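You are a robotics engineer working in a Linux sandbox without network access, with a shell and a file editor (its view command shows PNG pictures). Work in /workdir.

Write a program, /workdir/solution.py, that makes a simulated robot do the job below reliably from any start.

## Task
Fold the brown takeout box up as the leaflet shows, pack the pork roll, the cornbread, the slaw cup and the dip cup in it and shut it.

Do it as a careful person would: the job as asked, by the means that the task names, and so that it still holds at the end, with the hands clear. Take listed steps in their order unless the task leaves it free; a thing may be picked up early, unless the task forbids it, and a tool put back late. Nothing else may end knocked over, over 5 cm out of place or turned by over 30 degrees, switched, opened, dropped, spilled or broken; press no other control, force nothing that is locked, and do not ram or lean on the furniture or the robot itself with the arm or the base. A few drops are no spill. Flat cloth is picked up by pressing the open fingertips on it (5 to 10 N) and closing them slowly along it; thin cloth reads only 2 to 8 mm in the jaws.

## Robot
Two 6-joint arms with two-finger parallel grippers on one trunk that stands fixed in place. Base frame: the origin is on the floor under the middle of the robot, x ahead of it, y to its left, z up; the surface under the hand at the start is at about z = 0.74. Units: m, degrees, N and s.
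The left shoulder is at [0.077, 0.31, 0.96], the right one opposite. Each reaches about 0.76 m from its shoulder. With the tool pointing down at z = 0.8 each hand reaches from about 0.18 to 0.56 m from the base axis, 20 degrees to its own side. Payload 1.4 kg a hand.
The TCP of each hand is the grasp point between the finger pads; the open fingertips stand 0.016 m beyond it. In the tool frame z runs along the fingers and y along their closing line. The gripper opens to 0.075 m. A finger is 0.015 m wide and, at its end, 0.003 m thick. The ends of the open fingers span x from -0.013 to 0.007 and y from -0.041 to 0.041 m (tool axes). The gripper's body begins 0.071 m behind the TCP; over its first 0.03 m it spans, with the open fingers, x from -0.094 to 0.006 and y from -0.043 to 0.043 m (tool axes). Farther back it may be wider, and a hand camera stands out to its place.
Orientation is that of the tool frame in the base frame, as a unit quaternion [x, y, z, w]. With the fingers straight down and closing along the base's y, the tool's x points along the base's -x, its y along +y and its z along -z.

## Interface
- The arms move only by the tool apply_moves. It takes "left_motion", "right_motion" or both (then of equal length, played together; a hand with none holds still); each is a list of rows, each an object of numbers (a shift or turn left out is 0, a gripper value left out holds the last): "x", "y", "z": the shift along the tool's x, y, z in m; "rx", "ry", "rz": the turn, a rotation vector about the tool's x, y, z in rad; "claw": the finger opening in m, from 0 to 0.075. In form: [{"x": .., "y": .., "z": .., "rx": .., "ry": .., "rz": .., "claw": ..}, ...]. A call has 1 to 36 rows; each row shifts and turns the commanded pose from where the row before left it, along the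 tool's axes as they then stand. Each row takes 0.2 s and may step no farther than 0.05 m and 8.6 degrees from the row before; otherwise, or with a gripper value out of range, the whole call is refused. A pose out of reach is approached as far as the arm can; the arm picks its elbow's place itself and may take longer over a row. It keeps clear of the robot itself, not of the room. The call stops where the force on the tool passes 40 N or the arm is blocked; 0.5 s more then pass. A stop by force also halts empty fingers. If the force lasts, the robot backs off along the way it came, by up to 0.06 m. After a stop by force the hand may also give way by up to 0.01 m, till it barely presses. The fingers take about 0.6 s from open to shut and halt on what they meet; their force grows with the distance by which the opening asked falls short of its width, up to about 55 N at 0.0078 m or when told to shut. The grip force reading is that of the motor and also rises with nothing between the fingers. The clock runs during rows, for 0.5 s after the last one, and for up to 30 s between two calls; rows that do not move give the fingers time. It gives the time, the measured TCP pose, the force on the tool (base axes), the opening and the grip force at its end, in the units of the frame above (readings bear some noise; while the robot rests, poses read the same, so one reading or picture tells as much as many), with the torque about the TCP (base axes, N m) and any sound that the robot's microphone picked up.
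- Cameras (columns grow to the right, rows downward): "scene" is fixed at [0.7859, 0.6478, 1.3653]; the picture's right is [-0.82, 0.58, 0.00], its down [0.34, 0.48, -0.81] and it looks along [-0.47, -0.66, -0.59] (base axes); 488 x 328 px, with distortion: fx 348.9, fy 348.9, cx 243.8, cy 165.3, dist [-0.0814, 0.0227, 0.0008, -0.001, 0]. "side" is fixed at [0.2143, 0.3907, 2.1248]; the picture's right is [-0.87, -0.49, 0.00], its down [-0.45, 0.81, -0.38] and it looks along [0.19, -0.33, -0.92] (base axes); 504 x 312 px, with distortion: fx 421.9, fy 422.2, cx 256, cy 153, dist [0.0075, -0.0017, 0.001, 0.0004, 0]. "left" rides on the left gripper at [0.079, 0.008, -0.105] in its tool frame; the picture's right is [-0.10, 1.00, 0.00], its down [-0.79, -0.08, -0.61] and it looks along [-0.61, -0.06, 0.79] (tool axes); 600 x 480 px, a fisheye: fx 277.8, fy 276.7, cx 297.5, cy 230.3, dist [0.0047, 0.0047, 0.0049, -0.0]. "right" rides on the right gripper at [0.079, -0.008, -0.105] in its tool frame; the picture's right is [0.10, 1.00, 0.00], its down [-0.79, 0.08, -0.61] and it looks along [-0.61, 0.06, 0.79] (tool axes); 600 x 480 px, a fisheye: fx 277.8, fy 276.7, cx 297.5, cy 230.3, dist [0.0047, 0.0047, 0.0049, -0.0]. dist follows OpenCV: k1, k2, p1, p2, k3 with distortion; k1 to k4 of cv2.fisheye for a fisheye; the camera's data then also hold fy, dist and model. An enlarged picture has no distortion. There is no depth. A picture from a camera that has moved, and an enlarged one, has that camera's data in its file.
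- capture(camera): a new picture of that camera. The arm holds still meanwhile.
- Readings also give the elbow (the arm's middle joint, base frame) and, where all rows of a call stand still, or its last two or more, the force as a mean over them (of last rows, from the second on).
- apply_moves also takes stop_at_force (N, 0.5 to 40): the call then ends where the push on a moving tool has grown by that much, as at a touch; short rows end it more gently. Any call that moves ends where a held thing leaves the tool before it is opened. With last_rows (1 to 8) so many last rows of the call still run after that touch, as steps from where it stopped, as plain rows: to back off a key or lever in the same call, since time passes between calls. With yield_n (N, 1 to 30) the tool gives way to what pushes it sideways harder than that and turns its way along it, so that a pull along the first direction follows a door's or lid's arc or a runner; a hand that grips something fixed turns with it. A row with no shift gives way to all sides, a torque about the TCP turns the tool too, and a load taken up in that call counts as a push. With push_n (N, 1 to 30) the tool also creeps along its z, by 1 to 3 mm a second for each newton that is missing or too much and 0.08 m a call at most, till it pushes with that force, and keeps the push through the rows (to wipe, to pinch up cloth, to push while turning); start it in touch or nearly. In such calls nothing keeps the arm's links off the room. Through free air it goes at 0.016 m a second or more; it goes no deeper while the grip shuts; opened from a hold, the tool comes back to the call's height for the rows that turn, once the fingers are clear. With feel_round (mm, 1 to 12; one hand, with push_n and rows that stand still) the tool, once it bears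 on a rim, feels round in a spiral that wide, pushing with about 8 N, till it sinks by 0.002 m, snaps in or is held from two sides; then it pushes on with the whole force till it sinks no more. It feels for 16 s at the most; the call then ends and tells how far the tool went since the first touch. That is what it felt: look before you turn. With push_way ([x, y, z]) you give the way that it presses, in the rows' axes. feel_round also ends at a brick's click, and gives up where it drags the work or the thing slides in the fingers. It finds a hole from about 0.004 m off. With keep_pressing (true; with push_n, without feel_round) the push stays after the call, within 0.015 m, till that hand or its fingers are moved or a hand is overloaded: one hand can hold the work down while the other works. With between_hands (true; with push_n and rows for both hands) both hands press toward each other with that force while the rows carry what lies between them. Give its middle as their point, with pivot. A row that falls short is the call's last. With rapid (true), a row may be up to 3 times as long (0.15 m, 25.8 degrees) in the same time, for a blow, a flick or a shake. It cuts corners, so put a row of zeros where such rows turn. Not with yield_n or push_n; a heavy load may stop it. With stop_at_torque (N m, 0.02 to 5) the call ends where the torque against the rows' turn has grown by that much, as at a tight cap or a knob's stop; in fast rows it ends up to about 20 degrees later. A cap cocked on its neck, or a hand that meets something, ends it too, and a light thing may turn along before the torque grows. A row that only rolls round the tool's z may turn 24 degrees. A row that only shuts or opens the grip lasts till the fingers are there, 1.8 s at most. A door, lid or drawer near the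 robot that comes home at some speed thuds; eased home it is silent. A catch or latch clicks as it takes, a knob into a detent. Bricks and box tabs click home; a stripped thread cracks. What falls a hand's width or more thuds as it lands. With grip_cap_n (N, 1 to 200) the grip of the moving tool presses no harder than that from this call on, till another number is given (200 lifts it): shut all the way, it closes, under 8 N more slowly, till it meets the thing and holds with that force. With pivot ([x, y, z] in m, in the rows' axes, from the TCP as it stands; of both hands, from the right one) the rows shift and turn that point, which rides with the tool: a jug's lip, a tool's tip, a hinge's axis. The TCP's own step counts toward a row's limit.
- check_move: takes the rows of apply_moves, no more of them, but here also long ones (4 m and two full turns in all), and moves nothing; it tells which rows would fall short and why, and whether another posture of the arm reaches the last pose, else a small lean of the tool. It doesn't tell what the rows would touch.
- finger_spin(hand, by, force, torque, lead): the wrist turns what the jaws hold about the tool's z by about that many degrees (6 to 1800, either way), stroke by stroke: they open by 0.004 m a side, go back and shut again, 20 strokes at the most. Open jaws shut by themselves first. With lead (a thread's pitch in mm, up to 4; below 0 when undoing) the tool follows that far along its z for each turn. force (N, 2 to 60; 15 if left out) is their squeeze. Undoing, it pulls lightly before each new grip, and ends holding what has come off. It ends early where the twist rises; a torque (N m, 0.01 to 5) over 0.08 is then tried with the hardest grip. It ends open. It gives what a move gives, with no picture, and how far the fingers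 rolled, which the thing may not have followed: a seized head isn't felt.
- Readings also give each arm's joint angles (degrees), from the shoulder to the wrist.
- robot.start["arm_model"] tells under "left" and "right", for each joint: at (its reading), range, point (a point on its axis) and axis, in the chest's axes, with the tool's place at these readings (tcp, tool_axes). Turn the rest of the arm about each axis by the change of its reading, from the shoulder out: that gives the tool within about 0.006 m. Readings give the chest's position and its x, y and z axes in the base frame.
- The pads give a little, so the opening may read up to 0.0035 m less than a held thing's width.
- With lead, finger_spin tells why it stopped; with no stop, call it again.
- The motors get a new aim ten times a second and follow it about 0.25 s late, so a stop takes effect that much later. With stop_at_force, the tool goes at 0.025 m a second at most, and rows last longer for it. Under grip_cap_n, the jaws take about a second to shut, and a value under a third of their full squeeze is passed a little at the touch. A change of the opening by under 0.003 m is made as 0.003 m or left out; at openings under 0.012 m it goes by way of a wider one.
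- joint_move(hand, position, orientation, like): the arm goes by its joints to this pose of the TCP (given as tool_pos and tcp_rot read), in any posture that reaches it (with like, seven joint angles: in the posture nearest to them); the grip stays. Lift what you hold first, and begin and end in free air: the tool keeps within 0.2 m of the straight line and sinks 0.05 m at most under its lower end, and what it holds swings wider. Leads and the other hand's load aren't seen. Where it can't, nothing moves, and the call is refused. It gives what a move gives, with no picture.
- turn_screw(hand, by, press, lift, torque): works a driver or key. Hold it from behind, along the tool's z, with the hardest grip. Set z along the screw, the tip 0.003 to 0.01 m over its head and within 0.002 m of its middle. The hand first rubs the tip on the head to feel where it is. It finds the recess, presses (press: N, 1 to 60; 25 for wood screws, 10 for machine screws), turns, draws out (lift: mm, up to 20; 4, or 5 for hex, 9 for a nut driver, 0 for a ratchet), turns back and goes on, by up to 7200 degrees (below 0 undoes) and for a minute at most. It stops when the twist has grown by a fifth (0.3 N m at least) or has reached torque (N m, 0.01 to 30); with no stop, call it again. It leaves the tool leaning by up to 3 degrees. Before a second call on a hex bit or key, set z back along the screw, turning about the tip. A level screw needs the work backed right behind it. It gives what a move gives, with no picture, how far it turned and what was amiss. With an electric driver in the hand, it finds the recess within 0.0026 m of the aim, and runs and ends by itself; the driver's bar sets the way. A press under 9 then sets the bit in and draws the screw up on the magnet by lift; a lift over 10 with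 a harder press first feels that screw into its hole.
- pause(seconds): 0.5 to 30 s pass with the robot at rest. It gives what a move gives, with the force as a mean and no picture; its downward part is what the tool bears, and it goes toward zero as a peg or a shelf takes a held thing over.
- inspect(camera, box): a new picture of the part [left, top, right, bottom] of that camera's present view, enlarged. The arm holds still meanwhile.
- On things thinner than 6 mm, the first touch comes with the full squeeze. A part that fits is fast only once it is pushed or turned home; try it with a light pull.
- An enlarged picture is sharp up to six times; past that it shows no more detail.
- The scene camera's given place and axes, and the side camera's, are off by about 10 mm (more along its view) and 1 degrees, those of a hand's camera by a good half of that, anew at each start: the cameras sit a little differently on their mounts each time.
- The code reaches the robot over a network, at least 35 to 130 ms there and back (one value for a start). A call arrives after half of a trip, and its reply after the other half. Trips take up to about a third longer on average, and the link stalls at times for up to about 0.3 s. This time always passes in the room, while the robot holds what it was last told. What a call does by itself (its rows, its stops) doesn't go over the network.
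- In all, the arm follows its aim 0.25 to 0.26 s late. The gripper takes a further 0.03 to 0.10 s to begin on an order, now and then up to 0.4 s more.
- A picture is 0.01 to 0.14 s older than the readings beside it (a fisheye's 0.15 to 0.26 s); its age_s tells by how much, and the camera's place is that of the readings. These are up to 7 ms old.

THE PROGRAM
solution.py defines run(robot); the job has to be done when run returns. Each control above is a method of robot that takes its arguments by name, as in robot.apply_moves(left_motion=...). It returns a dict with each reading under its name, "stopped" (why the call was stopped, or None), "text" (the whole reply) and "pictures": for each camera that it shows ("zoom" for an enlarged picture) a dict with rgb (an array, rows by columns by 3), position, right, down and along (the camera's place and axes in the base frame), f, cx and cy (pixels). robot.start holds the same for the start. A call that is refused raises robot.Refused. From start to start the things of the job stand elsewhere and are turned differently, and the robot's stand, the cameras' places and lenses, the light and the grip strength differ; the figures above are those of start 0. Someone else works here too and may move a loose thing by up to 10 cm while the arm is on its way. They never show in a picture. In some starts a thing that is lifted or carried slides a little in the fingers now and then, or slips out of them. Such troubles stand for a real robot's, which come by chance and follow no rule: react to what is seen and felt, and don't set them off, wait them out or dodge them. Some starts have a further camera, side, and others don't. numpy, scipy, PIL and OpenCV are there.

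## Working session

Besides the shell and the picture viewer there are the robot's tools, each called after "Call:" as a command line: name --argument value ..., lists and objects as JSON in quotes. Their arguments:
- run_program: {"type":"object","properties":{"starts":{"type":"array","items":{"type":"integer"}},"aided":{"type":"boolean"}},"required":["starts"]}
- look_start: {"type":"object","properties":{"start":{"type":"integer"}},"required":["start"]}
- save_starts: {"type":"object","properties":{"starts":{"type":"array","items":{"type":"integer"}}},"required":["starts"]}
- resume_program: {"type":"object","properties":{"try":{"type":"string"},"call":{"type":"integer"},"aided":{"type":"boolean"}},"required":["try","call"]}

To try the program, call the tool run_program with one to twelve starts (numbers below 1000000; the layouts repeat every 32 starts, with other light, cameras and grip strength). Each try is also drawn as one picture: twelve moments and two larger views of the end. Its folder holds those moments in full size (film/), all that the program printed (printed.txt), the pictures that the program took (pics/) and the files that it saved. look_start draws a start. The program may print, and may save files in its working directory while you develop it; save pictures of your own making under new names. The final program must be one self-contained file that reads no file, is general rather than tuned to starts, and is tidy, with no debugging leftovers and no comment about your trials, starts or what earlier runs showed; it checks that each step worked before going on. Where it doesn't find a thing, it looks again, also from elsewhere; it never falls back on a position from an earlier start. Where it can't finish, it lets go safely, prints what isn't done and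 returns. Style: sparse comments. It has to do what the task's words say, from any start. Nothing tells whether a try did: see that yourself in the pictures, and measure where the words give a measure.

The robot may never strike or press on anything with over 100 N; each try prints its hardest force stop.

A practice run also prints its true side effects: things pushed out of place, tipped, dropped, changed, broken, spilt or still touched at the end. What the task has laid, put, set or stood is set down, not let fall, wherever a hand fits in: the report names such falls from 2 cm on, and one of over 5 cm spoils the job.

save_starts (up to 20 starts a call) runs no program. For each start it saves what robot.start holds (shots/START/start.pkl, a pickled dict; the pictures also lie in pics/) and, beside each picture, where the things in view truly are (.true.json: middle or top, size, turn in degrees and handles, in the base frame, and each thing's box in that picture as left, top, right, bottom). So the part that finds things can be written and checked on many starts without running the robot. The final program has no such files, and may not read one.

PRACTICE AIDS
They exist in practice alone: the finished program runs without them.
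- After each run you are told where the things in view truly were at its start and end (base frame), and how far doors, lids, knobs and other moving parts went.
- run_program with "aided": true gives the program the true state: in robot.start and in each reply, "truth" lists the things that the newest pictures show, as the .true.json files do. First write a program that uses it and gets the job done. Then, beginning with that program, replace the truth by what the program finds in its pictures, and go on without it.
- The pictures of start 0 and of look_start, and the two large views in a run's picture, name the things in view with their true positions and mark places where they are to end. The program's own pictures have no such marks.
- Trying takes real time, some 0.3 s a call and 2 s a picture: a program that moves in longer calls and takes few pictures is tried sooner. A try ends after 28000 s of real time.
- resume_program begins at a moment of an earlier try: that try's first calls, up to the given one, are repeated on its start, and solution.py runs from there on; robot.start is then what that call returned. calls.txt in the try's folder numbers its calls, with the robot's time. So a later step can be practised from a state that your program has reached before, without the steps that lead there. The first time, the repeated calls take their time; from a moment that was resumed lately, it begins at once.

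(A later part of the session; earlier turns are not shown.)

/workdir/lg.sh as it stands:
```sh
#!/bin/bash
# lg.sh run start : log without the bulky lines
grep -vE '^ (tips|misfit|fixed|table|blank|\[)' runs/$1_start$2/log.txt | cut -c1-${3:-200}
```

```bash
cd /workdir && for s in 1 2 3; do echo "#### $s"; ./lg.sh 087 $s 150 | grep -vE 'crease short|glance| fit |^ try|FOOD|seen|leg |shut |down ' | head -150; done
```

```text
#### 1
 off [10.3 -0.3 0.2]
== near (try 1) call 46 t 67 cpu 9 [272.3 -167.3 126.2]
 carry 1.00 dip cup left [0. 0. 9.6] [0. 0. -1.] [575. 315. 0.] 30
 move 0.95 right 1 [272.3 -167.3 126.2] [370. -70. 111.2]
 left [97.7 97.3 0. ] -15.0 <262 -167 126> 
 !! 67 apply_moves stopped in row 9 (right hand): the force on the tool passed its limit at 40 N (the readings are from after the stop); the commanded
PRINT Trouble at the step "near": the right arm was held up (stopped in row 9 (right hand): the force on the tool passed its limit at 40 N (the readin
 !! 70 joint_move 
 LOOK 75 True err [0.3 0.1 -0.6] 
== near (try 2) call 91 t 112 cpu 16 [311.6 -123.2 125.6]
 move 1.00 right 1 [311.6 -123.2 125.6] [390. -110. 135.2]
 left [83.8 6.8 0. ] 9.6 <301 -123 126> 
 left [-4.6 -0.9 0. ] -0.2 <368 -113 132> 
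 LOOK 103 True err [1. -0.1 -0.6] 
 nip 1.00 near right level -2.0 top 40 [0. 0. -1.] [0. 1. 0.]
 109 press A (-8.6 0.0) B (68.4 -2.4) phi -1.8 w 75.0 sq 0.1 <368 -113 132> near=0
 110 close A (-4.2 0.1) B (56.2 -2.4) phi -2.4 w 58.4 sq 2.2 <366 -110 132> near=0
 LOOK 114 True err [0.2 0.2 -0.4] 
 nip 1.00 near right level -2.9 top 40 [0. 0. -1.] [0. 1. 0.]
 118 press A (-10.4 1.8) B (66.2 -2.0) phi -2.8 w 74.7 sq 0.0 <368 -112 132> near=0
 119 close A (-3.3 0.7) B (56.7 -1.9) phi -2.5 w 58.1 sq 2.0 <366 -109 132> near=0
 LOOK 123 True err [0.3 -0.4 -0.6] 
 nip 1.00 near right level -3.8 top 40 [0. 0. -1.] [0. 1. 0.]
 127 press A (-9.9 3.1) B (66.6 -2.1) phi -3.9 w 74.7 sq 0.1 <368 -111 132> near=0
 128 close A (1.1 0.8) B (61.0 -2.1) phi -2.8 w 58.0 sq 1.7 <367 -111 132> near=0
 LOOK 132 True err [0.6 0.5 -0.6] 
 nip 1.00 near right level -2.9 top 40 [0. 0. -1.] [0. 1. 0.]
 136 press A (-10.5 1.2) B (66.3 -2.2) phi -2.5 w 74.9 sq 0.1 <368 -112 132> near=0
 137 close A (-2.5 0.7) B (57.7 -2.0) phi -2.6 w 58.3 sq 3.0 <366 -108 132> near=0
 138 top A (-0.5 0.8) B (41.6 37.0) phi 40.7 w 53.5 sq 0.1 <366 -108 132> near=7
 LOOK 142 True err [0.3 -0.2 -0.3] near=7/7 
 nip 1.00 near right level -3.3 top 40 [0. 0. -1.] [0. 1. 0.]
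 146 press A (-9.8 2.0) B (66.9 -2.4) phi -3.3 w 74.8 sq 0.1 <366 -108 132> near=7
 147 close A (-1.0 0.5) B (59.2 -2.3) phi -2.6 w 58.2 sq 1.9 <365 -106 132> near=7
 LOOK 151 True err [0.4 -0.5 -0.2] near=7/7 
 nip 1.00 near right level -2.4 top 40 [0. 0. -1.] [0. 1. 0.]
 155 press A (-10.6 0.2) B (66.3 -2.6) phi -2.1 w 74.9 sq 0.1 <366 -107 132> near=7
 156 close A (-4.4 0.4) B (56.5 -2.1) phi -2.3 w 59.0 sq 6.6 <364 -104 132> near=7
 157 top A (-2.3 0.5) B (39.8 36.3) phi 40.3 w 53.2 sq 0.0 <365 -105 132> near=16
 LOOK 161 True err [0.2 -0.6 -0.1] near=15/16 
 pair 0.81 near left z [-0.4 0.4 -0.9] x [-0. 0.9 0.4] pin [-40. -0.] [0.5 -0.1 -0.9]
 pin right [1.3 -1.1 -1.5]
 171 near 15 err [-4 0 -1] pin [3 0] <365 -105 132> near=15 nfe=0
 172 near 33 err [5 0 -5] pin [3 0] <365 -105 132> near=22 nfe=0
 173 near 33 err [4 0 -3] pin [3 0] <365 -105 132> near=25 nfe=0
 174 near 33 err [3 0 -1] pin [3 0] <365 -105 132> near=26 nfe=0
 175 near 33 err [2 0 0] pin [3 0] <365 -105 132> near=27 nfe=0
 176 near 50 err [7 1 -3] pin [3 0] <365 -106 132> near=40 nfe=0
 177 near 50 err [3 1 0] pin [2 0] <365 -106 132> near=45 nfe=0
 178 near 50 err [-22 0 15] pin [2 0] <366 -107 133> near=78 nfe=0
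 179 near 67 err [-6 0 3] pin [1 0] <366 -107 133> near=75 nfe=0
 180 near 84 err [6 3 -2] pin [0 0] <366 -107 133> near=78 nfe=0
 181 near 102 err [8 0 -8] pin [1 0] <366 -107 133> near=88 nfe=0
 182 near 119 err [9 1 -9] pin [2 0] <366 -107 133> near=108 nfe=0
 183 near 136 err [10 0 -9] pin [2 0] <366 -107 132> near=129 nfe=0
 held <367 -107 132> near=155 nbe=-58 nfe=-52
 LOOK 203 True err [0.1 -0.1 0.2] near=91/91 nbe=0/-29 nfe=0/-26 WRONG ['near back ear', 'near front ear']
== far (try 1) call 203 t 245 cpu 31 [377.3 -107.4 132.4]
 move 1.00 right 1 [377.3 -107.4 132.4] [370. -70. 135.2]
 left [-5.7 35.6 0. ] 2.8 <367 -107 132> near=91 nbe=-29 nfe=-26
 left [2.5 -1.2 0. ] -1.0 <362 -81 133> near=91 nbe=-29 nfe=-26
 LOOK 216 True err [1.2 0.6 -0.5] near=91/91 nbe=-29/? nfe=-26/-26 
 nip 1.00 far right level -2.0 top 40 [0. 0. -1.] [0. -1. 0.]
 222 press A (-11.1 0.0) B (65.6 -2.6) phi -2.0 w 74.7 sq 0.0 <361 -81 133> far=0
 223 close A (-5.6 0.4) B (55.5 -2.1) phi -2.3 w 59.2 sq 8.1 <364 -83 133> far=0
 224 top A (-4.5 -0.4) B (37.4 35.8) phi 40.8 w 53.4 sq 0.0 <364 -82 133> far=12
 LOOK 228 True err [-0.3 -0.5 -0.6] near=90/90 nbe=-29/? nfe=-27/-26 far=12/12 
 nip 1.00 far right level -2.4 top 40 [0. 0. -1.] [0. -1. 0.]
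 232 press A (-10.5 0.5) B (66.5 -0.3) phi -0.7 w 75.0 sq 0.0 <364 -82 133> far=12
 233 close A (-5.7 0.3) B (54.2 -1.0) phi -1.2 w 57.9 sq 5.1 <366 -84 132> far=12
 !! 234 apply_moves stopped in row 4 (right hand): the force on the tool passed its limit at 40 N (the readings are from after the stop); the commande
PRINT Trouble at the step "far": the right arm was held up (stopped in row 4 (right hand): the force on the tool passed its limit at 40 N (the reading
 !! 236 joint_move 
 LOOK 241 True err [0.5 -0.1 -0.2] near=90/90 nbe=-29/? nfe=-27/-26 far=13/13 
== far (try 2) call 257 t 296 cpu 42 [371.8 -82.4 132. ]
 nip 1.00 far right level -2.0 top 40 [0. 0. -1.] [0. -1. 0.]
 263 press A (-7.1 0.8) B (67.9 1.1) phi 0.2 w 73.0 sq 0.0 <361 -82 132> far=13
 264 close A (-4.8 1.2) B (54.6 0.7) phi -0.5 w 57.4 sq 7.4 <363 -84 132> far=14
 !! 265 apply_moves stopped in row 4 (right hand): the force on the tool passed its limit at 40 N (the readings are from after the stop); the commande
PRINT Trouble at the step "far": the right arm was held up (stopped in row 4 (right hand): the force on the tool passed its limit at 40 N (the reading
 !! 267 joint_move 
 LOOK 272 True err [0.1 -0.1 -0.7] near=90/90 nbe=-29/? nfe=-27/-26 far=14/14 
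== far (try 3) call 288 t 315 cpu 47 [369.3 -82.4 131.4]
 move 1.00 right 1 [369.3 -82.4 131.4] [370. -70. 143.2]
 left [8.2 5.5 0. ] 11.7 <359 -82 132> near=90 nbe=-29 nfe=-26 far=14
 left [-1.1 -5.4 0. ] 0.1 <369 -79 132> near=90 nbe=-29 nfe=-26 far=14
 left [-0.5 -0.9 0. ] 0.3 <369 -79 132> near=90 nbe=-29 nfe=-26 far=14
 LOOK 300 True err [0.9 0.6 0.2] near=91/90 nbe=-29/? nfe=-26/-26 far=14/14 
 move 1.00 right 1 [380.2 -78.7 132.4] [370. -70. 143.2]
 left [-3.2 2.4 0. ] 10.8 <369 -79 132> near=90 nbe=-29 nfe=-26 far=14
 left [4.5 -3.2 0. ] -1.0 <369 -79 132> near=90 nbe=-29 nfe=-26 far=14
 left [1.2 -1.3 0. ] 0.1 <369 -79 132> near=90 nbe=-29 nfe=-26 far=14
 LOOK 314 True err [1. 0.2 0.2] near=90/90 nbe=-29/? nfe=-26/-26 far=14/14 
 move 1.00 right 1 [380.3 -79.1 132.4] [370. -70. 143.2]
 left [-3.3 2.7 0. ] 10.8 <369 -79 132> near=90 nbe=-29 nfe=-26 far=14
 left [4.6 -3.3 0. ] -1.2 <369 -79 132> near=90 nbe=-29 nfe=-26 far=14
 left [0.9 -0.9 0. ] 0.6 <369 -79 132> near=90 nbe=-29 nfe=-26 far=14
 LOOK 327 True err [1. 0.1 0.2] near=90/90 nbe=-29/? nfe=-26/-26 far=14/14 
 move 1.00 right 1 [380.3 -79.2 132.4] [370. -70. 143.2]
 left [-3.3 2.8 0. ] 10.8 <369 -79 132> near=90 nbe=-29 nfe=-26 far=14
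 left [3.4 -2.7 0. ] -1.0 <369 -79 132> near=90 nbe=-29 nfe=-26 far=14
 LOOK 340 True err [1.1 0.1 0.2] near=90/90 nbe=-29/? nfe=-26/-26 far=14/14 
 move 1.00 right 1 [380.3 -79.2 132.4] [370. -70. 143.2]
 left [-3.4 2.9 0. ] 10.8 <369 -79 132> near=90 nbe=-29 nfe=-26 far=14
 left [3.2 -2.2 0. ] -1.2 <369 -79 132> near=90 nbe=-29 nfe=-26 far=14
 LOOK 353 True err [1. 0.1 0.2] near=90/90 nbe=-29/? nfe=-26/-26 far=14/14 
 move 1.00 right 1 [380.3 -79.2 132.4] [370. -70. 143.2]
 left [-3.3 2.9 0. ] 10.8 <369 -79 132> near=90 nbe=-29 nfe=-26 far=14
 left [4.5 -3.2 0. ] -1.1 <369 -79 132> near=90 nbe=-29 nfe=-26 far=14
 left [1.2 -1.3 0. ] -0.3 <369 -79 132> near=90 nbe=-29 nfe=-26 far=14
 LOOK 367 True err [0.9 0.1 0.2] near=90/90 nbe=-29/? nfe=-26/-26 far=14/14 
 move 1.00 right 1 [380.2 -79.2 132.4] [370. -70. 143.2]
 left [-3.2 2.9 0. ] 10.8 <369 -79 132> near=90 nbe=-29 nfe=-26 far=14
 left [-2.8 0.3 0. ] -0.1 <369 -78 133> near=90 nbe=-29 nfe=-26 far=14
 LOOK 380 True err [0.4 0.4 -0.5] near=90/90 nbe=-29/? nfe=-26/-26 far=14/14 
 move 1.00 right 1 [379.6 -77.9 132.6] [370. -70. 143.2]
 left [-2.8 1.8 0. ] 10.5 <369 -78 133> near=90 nbe=-29 nfe=-26 far=14
 left [3.2 -2.6 0. ] -0.2 <369 -78 133> near=90 nbe=-29 nfe=-26 far=14
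 LOOK 393 True err [0.4 0.3 -0.5] near=90/90 nbe=-29/? nfe=-26/-26 far=14/14 
 move 1.00 right 1 [379.7 -78. 132.6] [370. -70. 143.2]
 left [-2.8 1.8 0. ] 10.5 <369 -78 133> near=90 nbe=-29 nfe=-26 far=14
 left [-1.3 -0. 0. ] -0.3 <369 -78 133> near=90 nbe=-29 nfe=-26 far=14
 LOOK 404 True err [0.3 0.6 -0.5] near=90/90 nbe=-29/? nfe=-26/-26 far=14/14 
 move 1.00 right 1 [379.6 -77.7 132.7] [370. -70. 143.2]
 left [-2.8 1.6 0. ] 10.5 <369 -78 133> near=90 nbe=-29 nfe=-26 far=14
 left [4.4 -3.9 0. ] -1.1 <369 -78 133> near=90 nbe=-29 nfe=-26 far=14
 left [0.5 -1. 0. ] -0.0 <370 -79 133> near=90 nbe=-29 nfe=-26 far=14
 LOOK 418 True err [0.7 0.7 -0.6] near=90/90 nbe=-29/? nfe=-26/-26 far=14/14 
 move 1.00 right 1 [380.9 -79.6 132.6] [370. -70. 143.2]
 left [-4.1 3.4 0. ] 10.6 <370 -80 133> near=90 nbe=-29 nfe=-26 far=14
 left [3.6 -2.9 0. ] -1.2 <370 -80 133> near=90 nbe=-29 nfe=-26 far=14
 LOOK 431 True err [0.4 0.7 -0.6] near=90/90 nbe=-29/? nfe=-26/-26 far=14/14 
 move 1.00 right 1 [380.7 -79.6 132.6] [370. -70. 143.2]
 left [-3.8 3.5 0. ] 10.6 <370 -80 133> near=90 nbe=-29 nfe=-26 far=14
 left [-1.5 0.3 0. ] 0.5 <369 -79 133> near=90 nbe=-29 nfe=-26 far=14
 LOOK 442 True err [1.1 0.1 -0.5] near=90/90 nbe=-29/? nfe=-26/-26 far=14/14 
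 pair 0.76 far right z [0.2 -0.6 -0.8] x [-0.2 0.7 -0.6] pin [40. -0.] [-0.2 0.4 -0.9]
 pin left [-0.9 2.9 -3.2]
 451 far 14 err [3 -3 0] pin [-1 1] <372 -82 132> far=15 ffe=0
 452 far 32 err [-3 -3 -2] pin [-1 0] <372 -82 132> far=23 ffe=0
 453 far 32 err [-2 -3 0] pin [-1 0] <371 -82 132> far=25 ffe=0
 454 far 49 err [-6 -1 -3] pin [-1 0] <371 -82 132> far=36 ffe=0
 455 far 49 err [-2 0 1] pin [-1 0] <370 -82 132> far=42 ffe=0
 456 far 66 err [-1 -1 6] pin [-1 0] <370 -82 132> far=62 ffe=0
 457 far 84 err [10 -1 6] pin [-1 0] <370 -82 132> far=92 ffe=0
 458 far 101 err [-2 -1 1] pin [-1 0] <370 -82 132> far=97 ffe=0
 459 far 119 err [-3 -1 -4] pin [-1 0] <370 -82 132> far=115 ffe=0
 460 far 136 err [-7 -1 -3] pin [0 0] <370 -82 132> far=128 ffe=0
 461 far 136 err [-1 0 -1] pin [0 1] <370 -82 132> far=135 ffe=-1
 held <370 -82 132> near=90 nbe=-29 nfe=-26 far=160 fbe=-75 ffe=-75
#### 2
 off [-1.5 1.6 0.4]
== near (try 1) call 47 t 77 cpu 9 [399.5 -170.4 170.4]
 move 1.00 right 1 [399.5 -170.4 170.4] [430. -190. 164.1]
 left [25.2 -18.4 0. ] -6.2 <401 -172 170> 
 left [-2.6 2.5 0. ] 0.8 <423 -186 167> 
 LOOK 60 True err [0.1 -1.4 0. ] 
 nip 0.89 near right level -2.0 top 40 [0. -0.3 -1. ] [0. 1. -0.3]
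 66 press A (-9.8 1.6) B (67.1 -0.9) phi -1.9 w 74.9 sq 0.1 <423 -186 167> near=0
 67 close A (-3.8 1.6) B (56.5 -0.7) phi -2.1 w 58.4 sq 2.6 <420 -185 168> near=0
 68 top A (-6.3 0.9) B (36.6 36.0) phi 39.3 w 53.5 sq 0.0 <420 -185 168> near=15
 LOOK 72 True err [-0.4 -0.9 -0.5] near=15/15 
 pair 0.77 near left z [-0.1 0.3 -0.9] x [0. -0.9 -0.3] pin [-40. -0.] [0.1 -0.8 -0.6]
 pin right [3.3 -2.1 -3.2]
 83 near 15 err [-5 5 4] pin [2 -1] <420 -185 168> near=14 nfe=-0
 84 near 32 err [4 3 -3] pin [2 -1] <420 -185 168> near=20 nfe=-0
 85 near 32 err [0 3 4] pin [2 -1] <420 -185 168> near=28 nfe=-0
 86 near 50 err [6 1 -1] pin [1 -1] <421 -185 167> near=37 nfe=-0
 87 near 50 err [3 0 2] pin [1 -1] <421 -185 167> near=42 nfe=-0
 88 near 50 err [1 1 1] pin [2 -1] <422 -185 167> near=42 nfe=-0
 89 near 67 err [2 -1 4] pin [1 0] <423 -185 167> near=58 nfe=-0
 90 near 84 err [-18 0 9] pin [2 -1] <423 -185 167> near=98 nfe=-0
 91 near 101 err [0 0 1] pin [0 0] <423 -185 167> near=98 nfe=-0
 92 near 119 err [12 -1 -5] pin [0 0] <423 -185 167> near=99 nfe=-0
 93 near 136 err [5 -1 -8] pin [0 0] <423 -185 167> near=134 nfe=-0
 held <425 -186 167> near=148 nbe=-32 nfe=-32
 LOOK 113 True err [0.3 -0.7 -0.7] near=87/88 nbe=0/-14 nfe=0/-14 WRONG ['near back ear', 'near front ear']
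== far (try 1) call 113 t 174 cpu 23 [423.8 -185.1 166.7]
 carry 0.95 cornbread left [0. 0. 10.2] [0. 0. -1.] [395. 285. -29.1] -0
 move 1.00 right 1 [423.8 -185.1 166.7] [370. -90. 180.1]
 left [-42.2 93.7 0. ] 13.4 <425 -186 167> near=88 nbe=-14 nfe=-14
 left [0.1 -5.1 0. ] -1.3 <392 -113 171> near=87 nbe=-14 nfe=-14
 left [-1.9 -0.1 0. ] -0.2 <392 -113 171> near=87 nbe=-14 nfe=-14
 LOOK 146 True err [-0.7 -1.6 -0.3] near=86/87 nbe=-13/-14 nfe=-14/-14 
 move 1.00 right 1 [389.8 -113. -188.9] [370. -90. 180.1]
 left [-12. 22.4 0. ] 9.1 <392 -113 171> near=87 nbe=-14 nfe=-14
 left [3.6 -0.6 0. ] -0.9 <381 -98 173> near=87 nbe=-14 nfe=-14
 LOOK 158 True err [-0.5 -1.4 -0.7] near=86/87 nbe=-13/-14 nfe=-14/-14 
 move 1.00 right 1 [379. -96.8 -186.3] [370. -90. 180.1]
 left [-3.4 6.5 0. ] 6.5 <381 -97 174> near=87 nbe=-14 nfe=-14
 left [1.8 -2.6 0. ] -0.2 <378 -93 175> near=87 nbe=-14 nfe=-14
 LOOK 171 True err [-0.5 -0.9 -0.2] near=86/87 nbe=-13/-14 nfe=-14/-14 
 move 1.00 right 1 [376. -92.3 -184.9] [370. -90. 180.1]
 left [-1.6 2.1 0. ] 5.0 <378 -93 175> near=87 nbe=-14 nfe=-14
 left [-3.3 0.3 0. ] 0.2 <378 -93 175> near=87 nbe=-14 nfe=-14
 LOOK 184 True err [-0.5 -0.6 -0.2] near=86/87 nbe=-13/-14 nfe=-14/-14 
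 nip 0.96 far right level -2.0 top 40 [0. 0. -1.] [0. -1. 0.]
 190 press A (-9.4 -0.1) B (67.2 -2.6) phi -1.9 w 74.6 sq 0.1 <378 -93 175> far=0
 191 close A (-5.8 0.1) B (54.8 -2.6) phi -2.6 w 58.7 sq 4.6 <380 -93 175> far=0
 192 top A (-8.0 -1.0) B (35.8 34.1) phi 38.7 w 54.1 sq 0.1 <380 -93 175> far=15
 LOOK 196 True err [-0.3 -2.4 -0.3] near=87/87 nbe=-13/? nfe=-14/-14 far=14/15 
 pair 0.68 far left z [-0.4 0.5 -0.8] x [0.9 0.1 -0.4] pin [40. -0.] [-0.2 -0.6 -0.8]
 pin right [0.5 -2.2 -2.9]
 205 far 14 err [3 -3 3] pin [-2 1] <380 -92 175> far=22 ffe=0
 206 far 32 err [-2 -1 -2] pin [-2 1] <380 -92 175> far=27 ffe=0
 207 far 49 err [-6 -1 -2] pin [-1 0] <380 -92 175> far=37 ffe=0
 208 far 49 err [-1 -2 2] pin [-2 1] <380 -92 175> far=43 ffe=0
 209 far 67 err [-4 -1 5] pin [-2 1] <380 -92 175> far=58 ffe=0
 210 far 84 err [2 -1 7] pin [-2 1] <380 -92 175> far=80 ffe=0
 211 far 101 err [6 2 2] pin [-2 1] <380 -92 175> far=105 ffe=0
 212 far 119 err [5 2 -7] pin [-2 1] <380 -92 175> far=128 ffe=0
 213 far 136 err [-9 2 -1] pin [0 0] <380 -92 175> far=128 ffe=0
 214 far 136 err [0 -1 0] pin [-1 0] <379 -92 175> far=135 ffe=-1
 held <379 -92 175> near=87 nbe=-14 nfe=-14 far=144 fbe=-21 ffe=-21
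 LOOK 234 True err [0.3 -1.2 -0.1] near=86/87 nbe=-13/-14 nfe=-14/-14 far=86/? fbe=0/-8 ffe=0/-8 
== far front ear (try 1) call 234 t 345 cpu 54 [377.9 -91.6 175.2]
 pair 0.81 far front ear left z [-0.3 0.4 -0.9] x [0.5 -0.7 -0.5] pin [50. 50.] [0.2 -0.1 -1. ]
 pin right [1.2 -0.6 -1.5]
 245 ffe 21 err [-2 -1 -6] pin [0 0] <379 -92 175> far=86 ffe=21
 246 ffe 43 err [3 2 0] pin [0 -1] <379 -92 175> far=87 ffe=45
 247 ffe 64 err [-2 -3 -1] pin [0 -1] <379 -92 175> far=87 ffe=55
 248 ffe 86 err [-1 4 2] pin [0 -1] <379 -92 175> far=86 ffe=87
 249 ffe 107 err [1 -3 -1] pin [0 0] <379 -92 175> far=84 ffe=102
 250 ffe 129 err [-3 3 7] pin [1 0] <379 -92 175> far=79 ffe=131
 251 ffe 150 err [0 -1 2] pin [1 0] <379 -92 175> far=79 ffe=146
 held <379 -92 175> near=87 nbe=-14 nfe=-14 far=79 fbe=-8 ffe=147
 LOOK 261 True err [0.3 -1.3 -0.1] near=86/87 nbe=-13/-14 nfe=-14/-14 far=80/? fbe=0/-8 ffe=85/82 
== far (try 2) call 261 t 380 cpu 59 [377.8 -91.6 175.2]
 pair 0.91 far right z [0.2 -0.5 -0.9] x [0.3 -0.8 0.5] pin [40. 0.] [0. 0. -1.]
 pin left [-1.3 -0.5 -4.1]
 273 far 86 err [6 1 -7] pin [-2 -1] <379 -92 175> far=88 ffe=82
 274 far 92 err [3 0 -3] pin [-2 -1] <379 -92 175> far=92 ffe=82
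 275 far 98 err [0 0 -1] pin [-2 -2] <379 -92 175> far=92 ffe=82
 held <379 -92 175> near=87 nbe=-14 nfe=-14 far=92 fbe=-8 ffe=82
 LOOK 285 True err [0.3 -1.3 -0.1] near=86/? nbe=-13/-14 nfe=-14/-14 far=86/? fbe=0/-8 ffe=86/82 
== near front ear (try 1) call 285 t 414 cpu 64 [377.8 -91.7 175.3]
PRINT Trouble at the step "near front ear": there is no place for the step "near front ear"
 LOOK 289 True err [0.1 -1.7 -0.1] near=86/? nbe=-13/-14 nfe=98/-14 far=86/? fbe=0/-8 ffe=86/82 WRONG ['near front ear']
== near front ear (try 2) call 305 t 414 cpu 67 [377.6 -92. 175.3]
PRINT Trouble at the step "near front ear": there is no place for the step "near front ear"
 LOOK 309 True err [0. -1.7 -0.1] near=86/? nbe=-13/-14 nfe=98/-14 far=86/? fbe=0/-8 ffe=86/82 WRONG ['near front ear']
== near front ear (try 3) call 325 t 414 cpu 70 [377.6 -92. 175.3]
PRINT Trouble at the step "near front ear": there is no place for the step "near front ear"
 LOOK 329 True err [0.1 -1.8 -0.1] near=86/? nbe=-13/-14 nfe=98/-14 far=86/? fbe=0/-8 ffe=87/82 WRONG ['near front ear']
== near front ear (try 4) call 345 t 414 cpu 74 [377.7 -92.2 175.3]
PRINT Stopped: the step "near front ear" does not succeed. Not done: near front ear, far back ear, near back ear, top, pack, far wing, near wing, flap
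END call 345 t 414.5 cpu 74 mem 174 front=0 top=-0 inner=-0 back=0 lid=-0 flap=0 near=87 nbe=-14 nfe=-14 nw=0 far=86 fbe=-8 ffe=82 fw=0
#### 3
 off [-11.9 0.5 -0.2]
== near (try 1) call 47 t 78 cpu 10 [304.1 -148.5 137.8]
 carry 0.80 dip cup left [1.9 -3.3 12.5] [0.4 -0.6 -0.7] [590. 270. 0.] 30
 move 1.00 right 1 [304.1 -148.5 137.8] [410. -150. 135.5]
 left [104.5 -0.1 0. ] -2.2 <316 -149 138> 
 left [-9.3 3. 0. ] 1.3 <398 -149 138> 
 left [14.3 -2.8 0. ] -0.2 <382 -145 138> 
 left [-8.2 6.3 0. ] 1.2 <396 -149 138> 
 left [10.3 -5.1 0. ] -0.2 <385 -142 139> 
 LOOK 83 True err [1. -0.1 0.1] 
 move 1.00 right 1 [384. -147.6 138.9] [410. -150. 135.5]
 left [23.9 -0.4 0. ] -3.3 <395 -148 139> 
 left [-2.3 0.8 0. ] 0.9 <415 -147 138> 
 LOOK 96 True err [0.6 -0.5 -0.3] 
 nip 1.00 near right level -2.0 top 40 [0. 0. -1.] [0. 1. 0.]
 103 press A (-10.0 -0.2) B (66.9 -2.8) phi -2.0 w 75.0 sq 0.0 <416 -147 138> near=0
 104 close A (-5.3 -0.2) B (55.8 -2.8) phi -2.4 w 59.2 sq 6.5 <414 -145 138> near=0
 105 top A (-3.6 -1.0) B (38.5 34.6) phi 40.2 w 53.2 sq 0.0 <415 -145 138> near=7
 LOOK 109 True err [-0.7 -1. -0.1] near=7/7 
 nip 1.00 near right level -2.4 top 40 [0. 0. -1.] [0. 1. 0.]
 116 press A (-9.5 -0.2) B (67.3 -3.0) phi -2.1 w 74.8 sq 0.0 <415 -145 138> near=7
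 117 close A (-3.6 -0.5) B (56.6 -2.9) phi -2.3 w 58.2 sq 7.3 <411 -142 138> near=7
 118 top A (-3.6 -1.0) B (39.3 34.5) phi 39.6 w 53.6 sq 0.0 <412 -142 138> near=18
 LOOK 122 True err [-0.4 -0.7 0.3] near=18/18 
 pair 0.83 near left z [-0.5 0.4 -0.8] x [-0.2 -0.9 -0.4] pin [-40. 0.] [0.3 0. -0.9]
 pin right [2. -2.4 -5.6]
 132 near 18 err [-5 0 1] pin [4 -1] <412 -142 138> near=17 nfe=0
 133 near 35 err [6 1 -5] pin [3 -2] <412 -142 138> near=25 nfe=0
 134 near 35 err [4 0 -3] pin [4 -1] <412 -142 138> near=28 nfe=0
 135 near 35 err [2 -1 -1] pin [4 -1] <412 -142 138> near=29 nfe=0
 136 near 52 err [8 -1 -6] pin [4 -1] <412 -142 138> near=38 nfe=0
 137 near 52 err [4 -2 -2] pin [4 -1] <412 -142 138> near=43 nfe=0
 138 near 52 err [-16 0 12] pin [4 -1] <412 -143 138> near=70 nfe=0
 139 near 69 err [0 1 4] pin [2 -1] <412 -143 138> near=70 nfe=0
 140 near 85 err [6 1 -6] pin [2 -1] <412 -143 138> near=72 nfe=0
 141 near 102 err [9 -1 -9] pin [4 -1] <412 -143 138> near=82 nfe=0
 142 near 119 err [8 0 -10] pin [4 -1] <412 -143 138> near=110 nfe=0
 143 near 136 err [12 0 -9] pin [3 -1] <412 -143 138> near=129 nfe=0
 held <413 -143 138> near=146 nbe=-26 nfe=-26
 LOOK 163 True err [-0.2 -0.5 0.3] near=87/86 nbe=0/-11 nfe=0/-11 WRONG ['near back ear', 'near front ear']
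== far (try 1) call 163 t 236 cpu 23 [400.9 -143. 138.1]
 nip 1.00 far right level -2.0 top 40 [0. 0. -1.] [0. -1. 0.]
 169 press A (-9.9 -1.4) B (66.3 -4.4) phi -2.3 w 74.2 sq 0.1 <413 -143 138> far=0
 170 close A (-4.9 -0.8) B (55.4 -3.5) phi -2.6 w 58.4 sq 5.7 <416 -145 138> far=1
 171 top A (-3.5 -1.4) B (39.1 34.3) phi 40.0 w 53.6 sq 0.1 <415 -145 138> far=3
 LOOK 175 True err [-0.1 -0.8 -0.1] near=87/86 nbe=-11/? nfe=-10/-11 far=2/3 
 nip 1.00 far right level -2.4 top 40 [0. 0. -1.] [0. -1. 0.]
 179 press A (-11.8 -1.6) B (64.9 -4.9) phi -2.5 w 74.8 sq 0.1 <415 -145 138> far=3
 180 close A (-5.8 -0.9) B (54.3 -3.6) phi -2.6 w 58.2 sq 2.8 <418 -147 138> far=3
 !! 181 apply_moves stopped in row 4 (right hand): the force on the tool passed its limit at 40 N (the readings are from after the stop); the commande
PRINT Trouble at the step "far": the right arm was held up (stopped in row 4 (right hand): the force on the tool passed its limit at 40 N (the reading
 !! 183 joint_move 
 LOOK 188 True err [-0.8 -0.7 -0.1] near=87/86 nbe=-11/-11 nfe=-11/-11 far=4/? 
== far (try 2) call 204 t 264 cpu 28 [404.3 -146.2 137.7]
 move 1.00 right 1 [404.3 -146.2 137.7] [350. -110. 151.5]
 left [-44.4 29.2 0. ] 13.9 <417 -146 138> near=86 nbe=-11 nfe=-11 far=5
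 left [8.4 -1.3 0. ] -0.7 <376 -118 142> near=86 nbe=-11 nfe=-11 far=5
 left [-4.5 2.5 0. ] -0.3 <382 -118 142> near=86 nbe=-11 nfe=-11 far=5
 left [-3.2 -0.3 0. ] -0.0 <384 -118 142> near=86 nbe=-11 nfe=-11 far=5
 LOOK 217 True err [0.5 -1.3 -0.4] near=87/86 nbe=-11/? nfe=-11/-11 far=5/5 
 move 1.00 right 1 [372.5 -118.8 141.4] [350. -110. 151.5]
 left [-15.2 4. 0. ] 10.1 <384 -118 142> near=86 nbe=-11 nfe=-11 far=5
 left [7.5 -1.6 0. ] -0.7 <363 -110 143> near=86 nbe=-11 nfe=-11 far=5
 left [-5.3 1.4 0. ] -0.5 <370 -109 143> near=86 nbe=-11 nfe=-11 far=5
 left [-0.8 -1.5 0. ] 0.2 <370 -109 143> near=86 nbe=-11 nfe=-11 far=5
 LOOK 230 True err [1. -0.7 -0.3] near=87/86 nbe=-11/? nfe=-11/-11 far=5/5 
 move 1.00 right 1 [359.1 -109.2 142.5] [350. -110. 151.5]
 left [-2.4 -5.1 0. ] 9.1 <370 -109 143> near=86 nbe=-11 nfe=-11 far=5
 left [2.7 1.7 0. ] -0.1 <368 -112 143> near=86 nbe=-11 nfe=-11 far=5
 LOOK 242 True err [0.2 -0.5 0.6] near=87/86 nbe=-11/? nfe=-11/-11 far=5/5 
 move 1.00 right 1 [356.2 -112. 143.4] [350. -110. 151.5]
 left [-0.2 -1.8 0. ] 8.1 <368 -112 143> near=86 nbe=-11 nfe=-11 far=5
 left [0.3 0.8 0. ] -0.2 <367 -113 144> near=86 nbe=-11 nfe=-11 far=5
 LOOK 255 True err [0.8 -0.5 -0.3] near=86/86 nbe=-11/? nfe=-11/-11 far=5/5 
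 nip 1.00 far right level -2.0 top 40 [0. 0. -1.] [0. -1. 0.]
 261 press A (-9.1 -1.1) B (67.0 -3.5) phi -1.8 w 74.2 sq 0.1 <367 -113 144> far=5
 262 close A (-5.8 -0.6) B (54.0 -3.2) phi -2.5 w 57.8 sq 3.2 <369 -114 143> far=5
 263 top A (-5.7 -1.2) B (36.3 34.4) phi 40.3 w 53.0 sq 0.1 <369 -114 143> far=13
 LOOK 267 True err [-0.2 -0.8 0.6] near=86/86 nbe=-11/? nfe=-10/-11 far=14/13 
 pair 0.78 far right z [0.4 -0.4 -0.9] x [0.3 0.9 -0.2] pin [40. -0.] [-0.3 -0.1 -0.9]
 pin left [-3.5 2.5 -4.6]
 278 far 14 err [5 3 -1] pin [-2 -1] <368 -113 143> far=15 ffe=0
 279 far 31 err [-6 1 -6] pin [-2 -1] <368 -113 143> far=19 ffe=0
 280 far 31 err [-3 2 -1] pin [-3 -1] <368 -113 144> far=26 ffe=0
 281 far 31 err [-3 2 -1] pin [-3 -2] <368 -113 144> far=26 ffe=0
 282 far 31 err [-2 1 0] pin [-2 -2] <368 -113 144> far=26 ffe=0
 283 far 49 err [-4 -1 -2] pin [-1 -2] <368 -111 144> far=40 ffe=0
 284 far 49 err [2 -2 4] pin [-1 -2] <367 -111 144> far=50 ffe=0
 285 far 66 err [3 -1 7] pin [-1 -2] <367 -111 144> far=69 ffe=0
 286 far 84 err [5 -2 -2] pin [-1 -2] <367 -111 144> far=89 ffe=0
 287 far 101 err [-3 -2 -4] pin [0 -1] <367 -111 144> far=95 ffe=0
 288 far 119 err [0 -1 -5] pin [-1 -1] <367 -111 144> far=121 ffe=0
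 289 far 136 err [-6 0 -3] pin [0 -1] <367 -111 144> far=132 ffe=0
 held <367 -111 144> near=85 nbe=-10 nfe=-10 far=160 fbe=-76 ffe=-76
 LOOK 305 True err [0.4 -0.5 0.6] near=86/85 nbe=-10/? nfe=-11/-10 far=93/? fbe=0/-38 WRONG ['far back ear']
== far front ear (try 1) call 305 t 416 cpu 44 [355.4 -111. 144.4]
 pair 0.69 far front ear right z [-0.1 -0.3 -0.9] x [0. 0.9 -0.3] pin [50. -180.] [-0.7 0.3 -0.6]
 pin left [-1.7 1. -3.3]
 316 ffe 21 err [-3 3 -1] pin [0 0] <367 -110 144> far=99 ffe=5
 317 ffe 43 err [-10 3 0] pin [1 -1] <366 -110 144> far=106 ffe=11
 318 ffe 64 err [-17 2 3] pin [3 -1] <355 -106 141 t1> far=111 ffe=13
 319 ffe 86 err [-8 8 6] pin [4 -4] <326 -91 133 t1> far=116 ffe=15
 320 ffe 107 err [-7 -7 6] pin [5 -2] <321 -88 131 t2> far=122 ffe=15
 321 ffe 129 err [-1 -11 5] pin [6 -1] <311 -83 129 t2> far=125 ffe=14
 322 ffe 150 err [2 16 -11] pin [7 -1] <308 -82 128> far=128 ffe=2
 held <308 -82 128> near=85 nbe=-10 nfe=-10 far=128 fbe=-38 ffe=2
 LOOK 332 True err [-0. -1.2 -0.2] near=86/85 nbe=-10/? nfe=-11/-10 far=93/92 fbe=-38/-38 
== far front ear (try 2) call 332 t 457 cpu 50 [299. -82.7 128.6]
 move 1.00 right 1 [299. -82.7 128.6] [350. -110. 151.5]
 left [66.2 -40.1 0. ] 23.0 <311 -82 129> near=85 nbe=-10 nfe=-10 far=92 fbe=-38
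 left [-2.6 1.7 0. ] -0.9 <356 -108 134> near=85 nbe=-10 nfe=-10 far=91 fbe=-38
 LOOK 343 True err [0.3 -1.3 -0.1] near=86/85 nbe=-11/? nfe=-11/-10 far=92/91 fbe=-37/-38 
 move 1.00 right 1 [344.4 -108.8 133.7] [350. -110. 151.5]
 left [17.9 -10.7 0. ] 17.8 <356 -108 134> near=85 nbe=-10 nfe=-10 far=91 fbe=-38
 left [-5.8 4.7 0. ] -0.6 <368 -116 137> near=85 nbe=-10 nfe=-10 far=91 fbe=-38
 left [4.8 -1.6 0. ] -0.4 <363 -115 136> near=85 nbe=-10 nfe=-10 far=91 fbe=-38
 left [1. 1.6 0. ] -0.2 <362 -115 136> near=85 nbe=-10 nfe=-10 far=91 fbe=-38
 LOOK 358 True err [0.8 -0.4 0.4] near=86/85 nbe=-11/? nfe=-11/-10 far=92/91 fbe=-38/-38 
 move 1.00 right 1 [350.8 -114.9 136.2] [350. -110. 151.5]
 left [10. -3. 0.] 15.4 <362 -115 136> near=85 nbe=-10 nfe=-10 far=91 fbe=-38
 left [-2.7 2.1 0. ] 0.2 <372 -119 138> near=85 nbe=-10 nfe=-10 far=91 fbe=-38
 LOOK 371 True err [0.7 -1.2 0.1] near=86/85 nbe=-11/? nfe=-11/-10 far=92/91 fbe=-38/-38 
 move 1.00 right 1 [360.7 -119.7 137.9] [350. -110. 151.5]
 left [-1. 2.9 0. ] 13.6 <372 -119 138> near=85 nbe=-10 nfe=-10 far=91 fbe=-38
 left [0.4 0.4 0. ] -0.1 <372 -119 138> near=85 nbe=-10 nfe=-10 far=91 fbe=-38
 LOOK 384 True err [0.7 -1.3 0.1] near=86/85 nbe=-11/? nfe=-11/-10 far=92/91 fbe=-38/-38 
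 pair 0.71 far front ear right z [-0.3 -0.2 -0.9] x [0.8 0.5 -0.3] pin [50. -120.] [-0.5 0.6 -0.6]
 pin left [-1.8 3.5 -4.4]
 395 ffe 21 err [1 -1 1] pin [0 0] <372 -119 138> far=93 ffe=20
 396 ffe 43 err [-7 -2 -1] pin [0 0] <372 -119 138> far=94 ffe=28
 397 ffe 64 err [-18 -6 2] pin [0 -1] <370 -119 137 t1> far=99 ffe=28
 398 ffe 86 err [-14 23 3] pin [5 -1] <323 -101 123 t1> far=104 ffe=28
 399 ffe 107 err [-12 -8 5] pin [5 2] <323 -101 123 t2> far=111 ffe=29
 400 ffe 129 err [-2 -15 7] pin [6 1] <307 -92 118 t2> far=107 ffe=29
 401 ffe 150 err [-5 -22 8] pin [7 0] <307 -92 118 t1> far=100 ffe=28
 402 ffe 150 err [-14 -18 6] pin [7 0] <307 -92 118> far=94 ffe=28
 held <307 -92 118> near=85 nbe=-10 nfe=-10 far=94 fbe=-38 ffe=29
 LOOK 412 True err [-0.3 -0. 0.4] near=86/85 nbe=-11/? nfe=-11/-10 far=93/92 fbe=-38/-38 ffe=6/5 
== far front ear (try 3) call 412 t 581 cpu 64 [294.7 -92.6 118.2]
 move 1.00 right 1 [294.7 -92.6 118.2] [350. -110. 151.5]
 left [75.5 -37.8 0. ] 33.4 <307 -93 118> near=85 nbe=-10 nfe=-10 far=92 fbe=-38 ffe=5
 left [-5.4 4.2 0. ] -1.0 <358 -119 127> near=85 nbe=-10 nfe=-10 far=91 fbe=-38 ffe=4
 left [3.9 -1.5 0. ] -0.1 <355 -118 126> near=85 nbe=-10 nfe=-10 far=91 fbe=-38 ffe=4
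 LOOK 426 True err [0.4 -0.8 0.3] near=86/85 nbe=-11/? nfe=-11/-10 far=92/91 fbe=-37/-38 ffe=6/? 
 move 1.00 right 1 [343.4 -118.3 126.1] [350. -110. 151.5]
 left [23.1 -6.2 0. ] 25.4 <355 -118 126> near=85 nbe=-10 nfe=-10 far=91 fbe=-38 ffe=4
 left [-6.7 3.7 0. ] -0.2 <382 -132 128> near=85 nbe=-10 nfe=-10 far=91 fbe=-38 ffe=4
 left [10.1 -3.9 0. ] 0.2 <373 -129 128> near=85 nbe=-10 nfe=-10 far=91 fbe=-38 ffe=4
 left [-5.1 2.6 0. ] 0.5 <381 -131 128> near=85 nbe=-10 nfe=-10 far=91 fbe=-38 ffe=4
 left [4.9 -0.8 0. ] -0.3 <377 -131 128> near=85 nbe=-10 nfe=-10 far=91 fbe=-38 ffe=4
```

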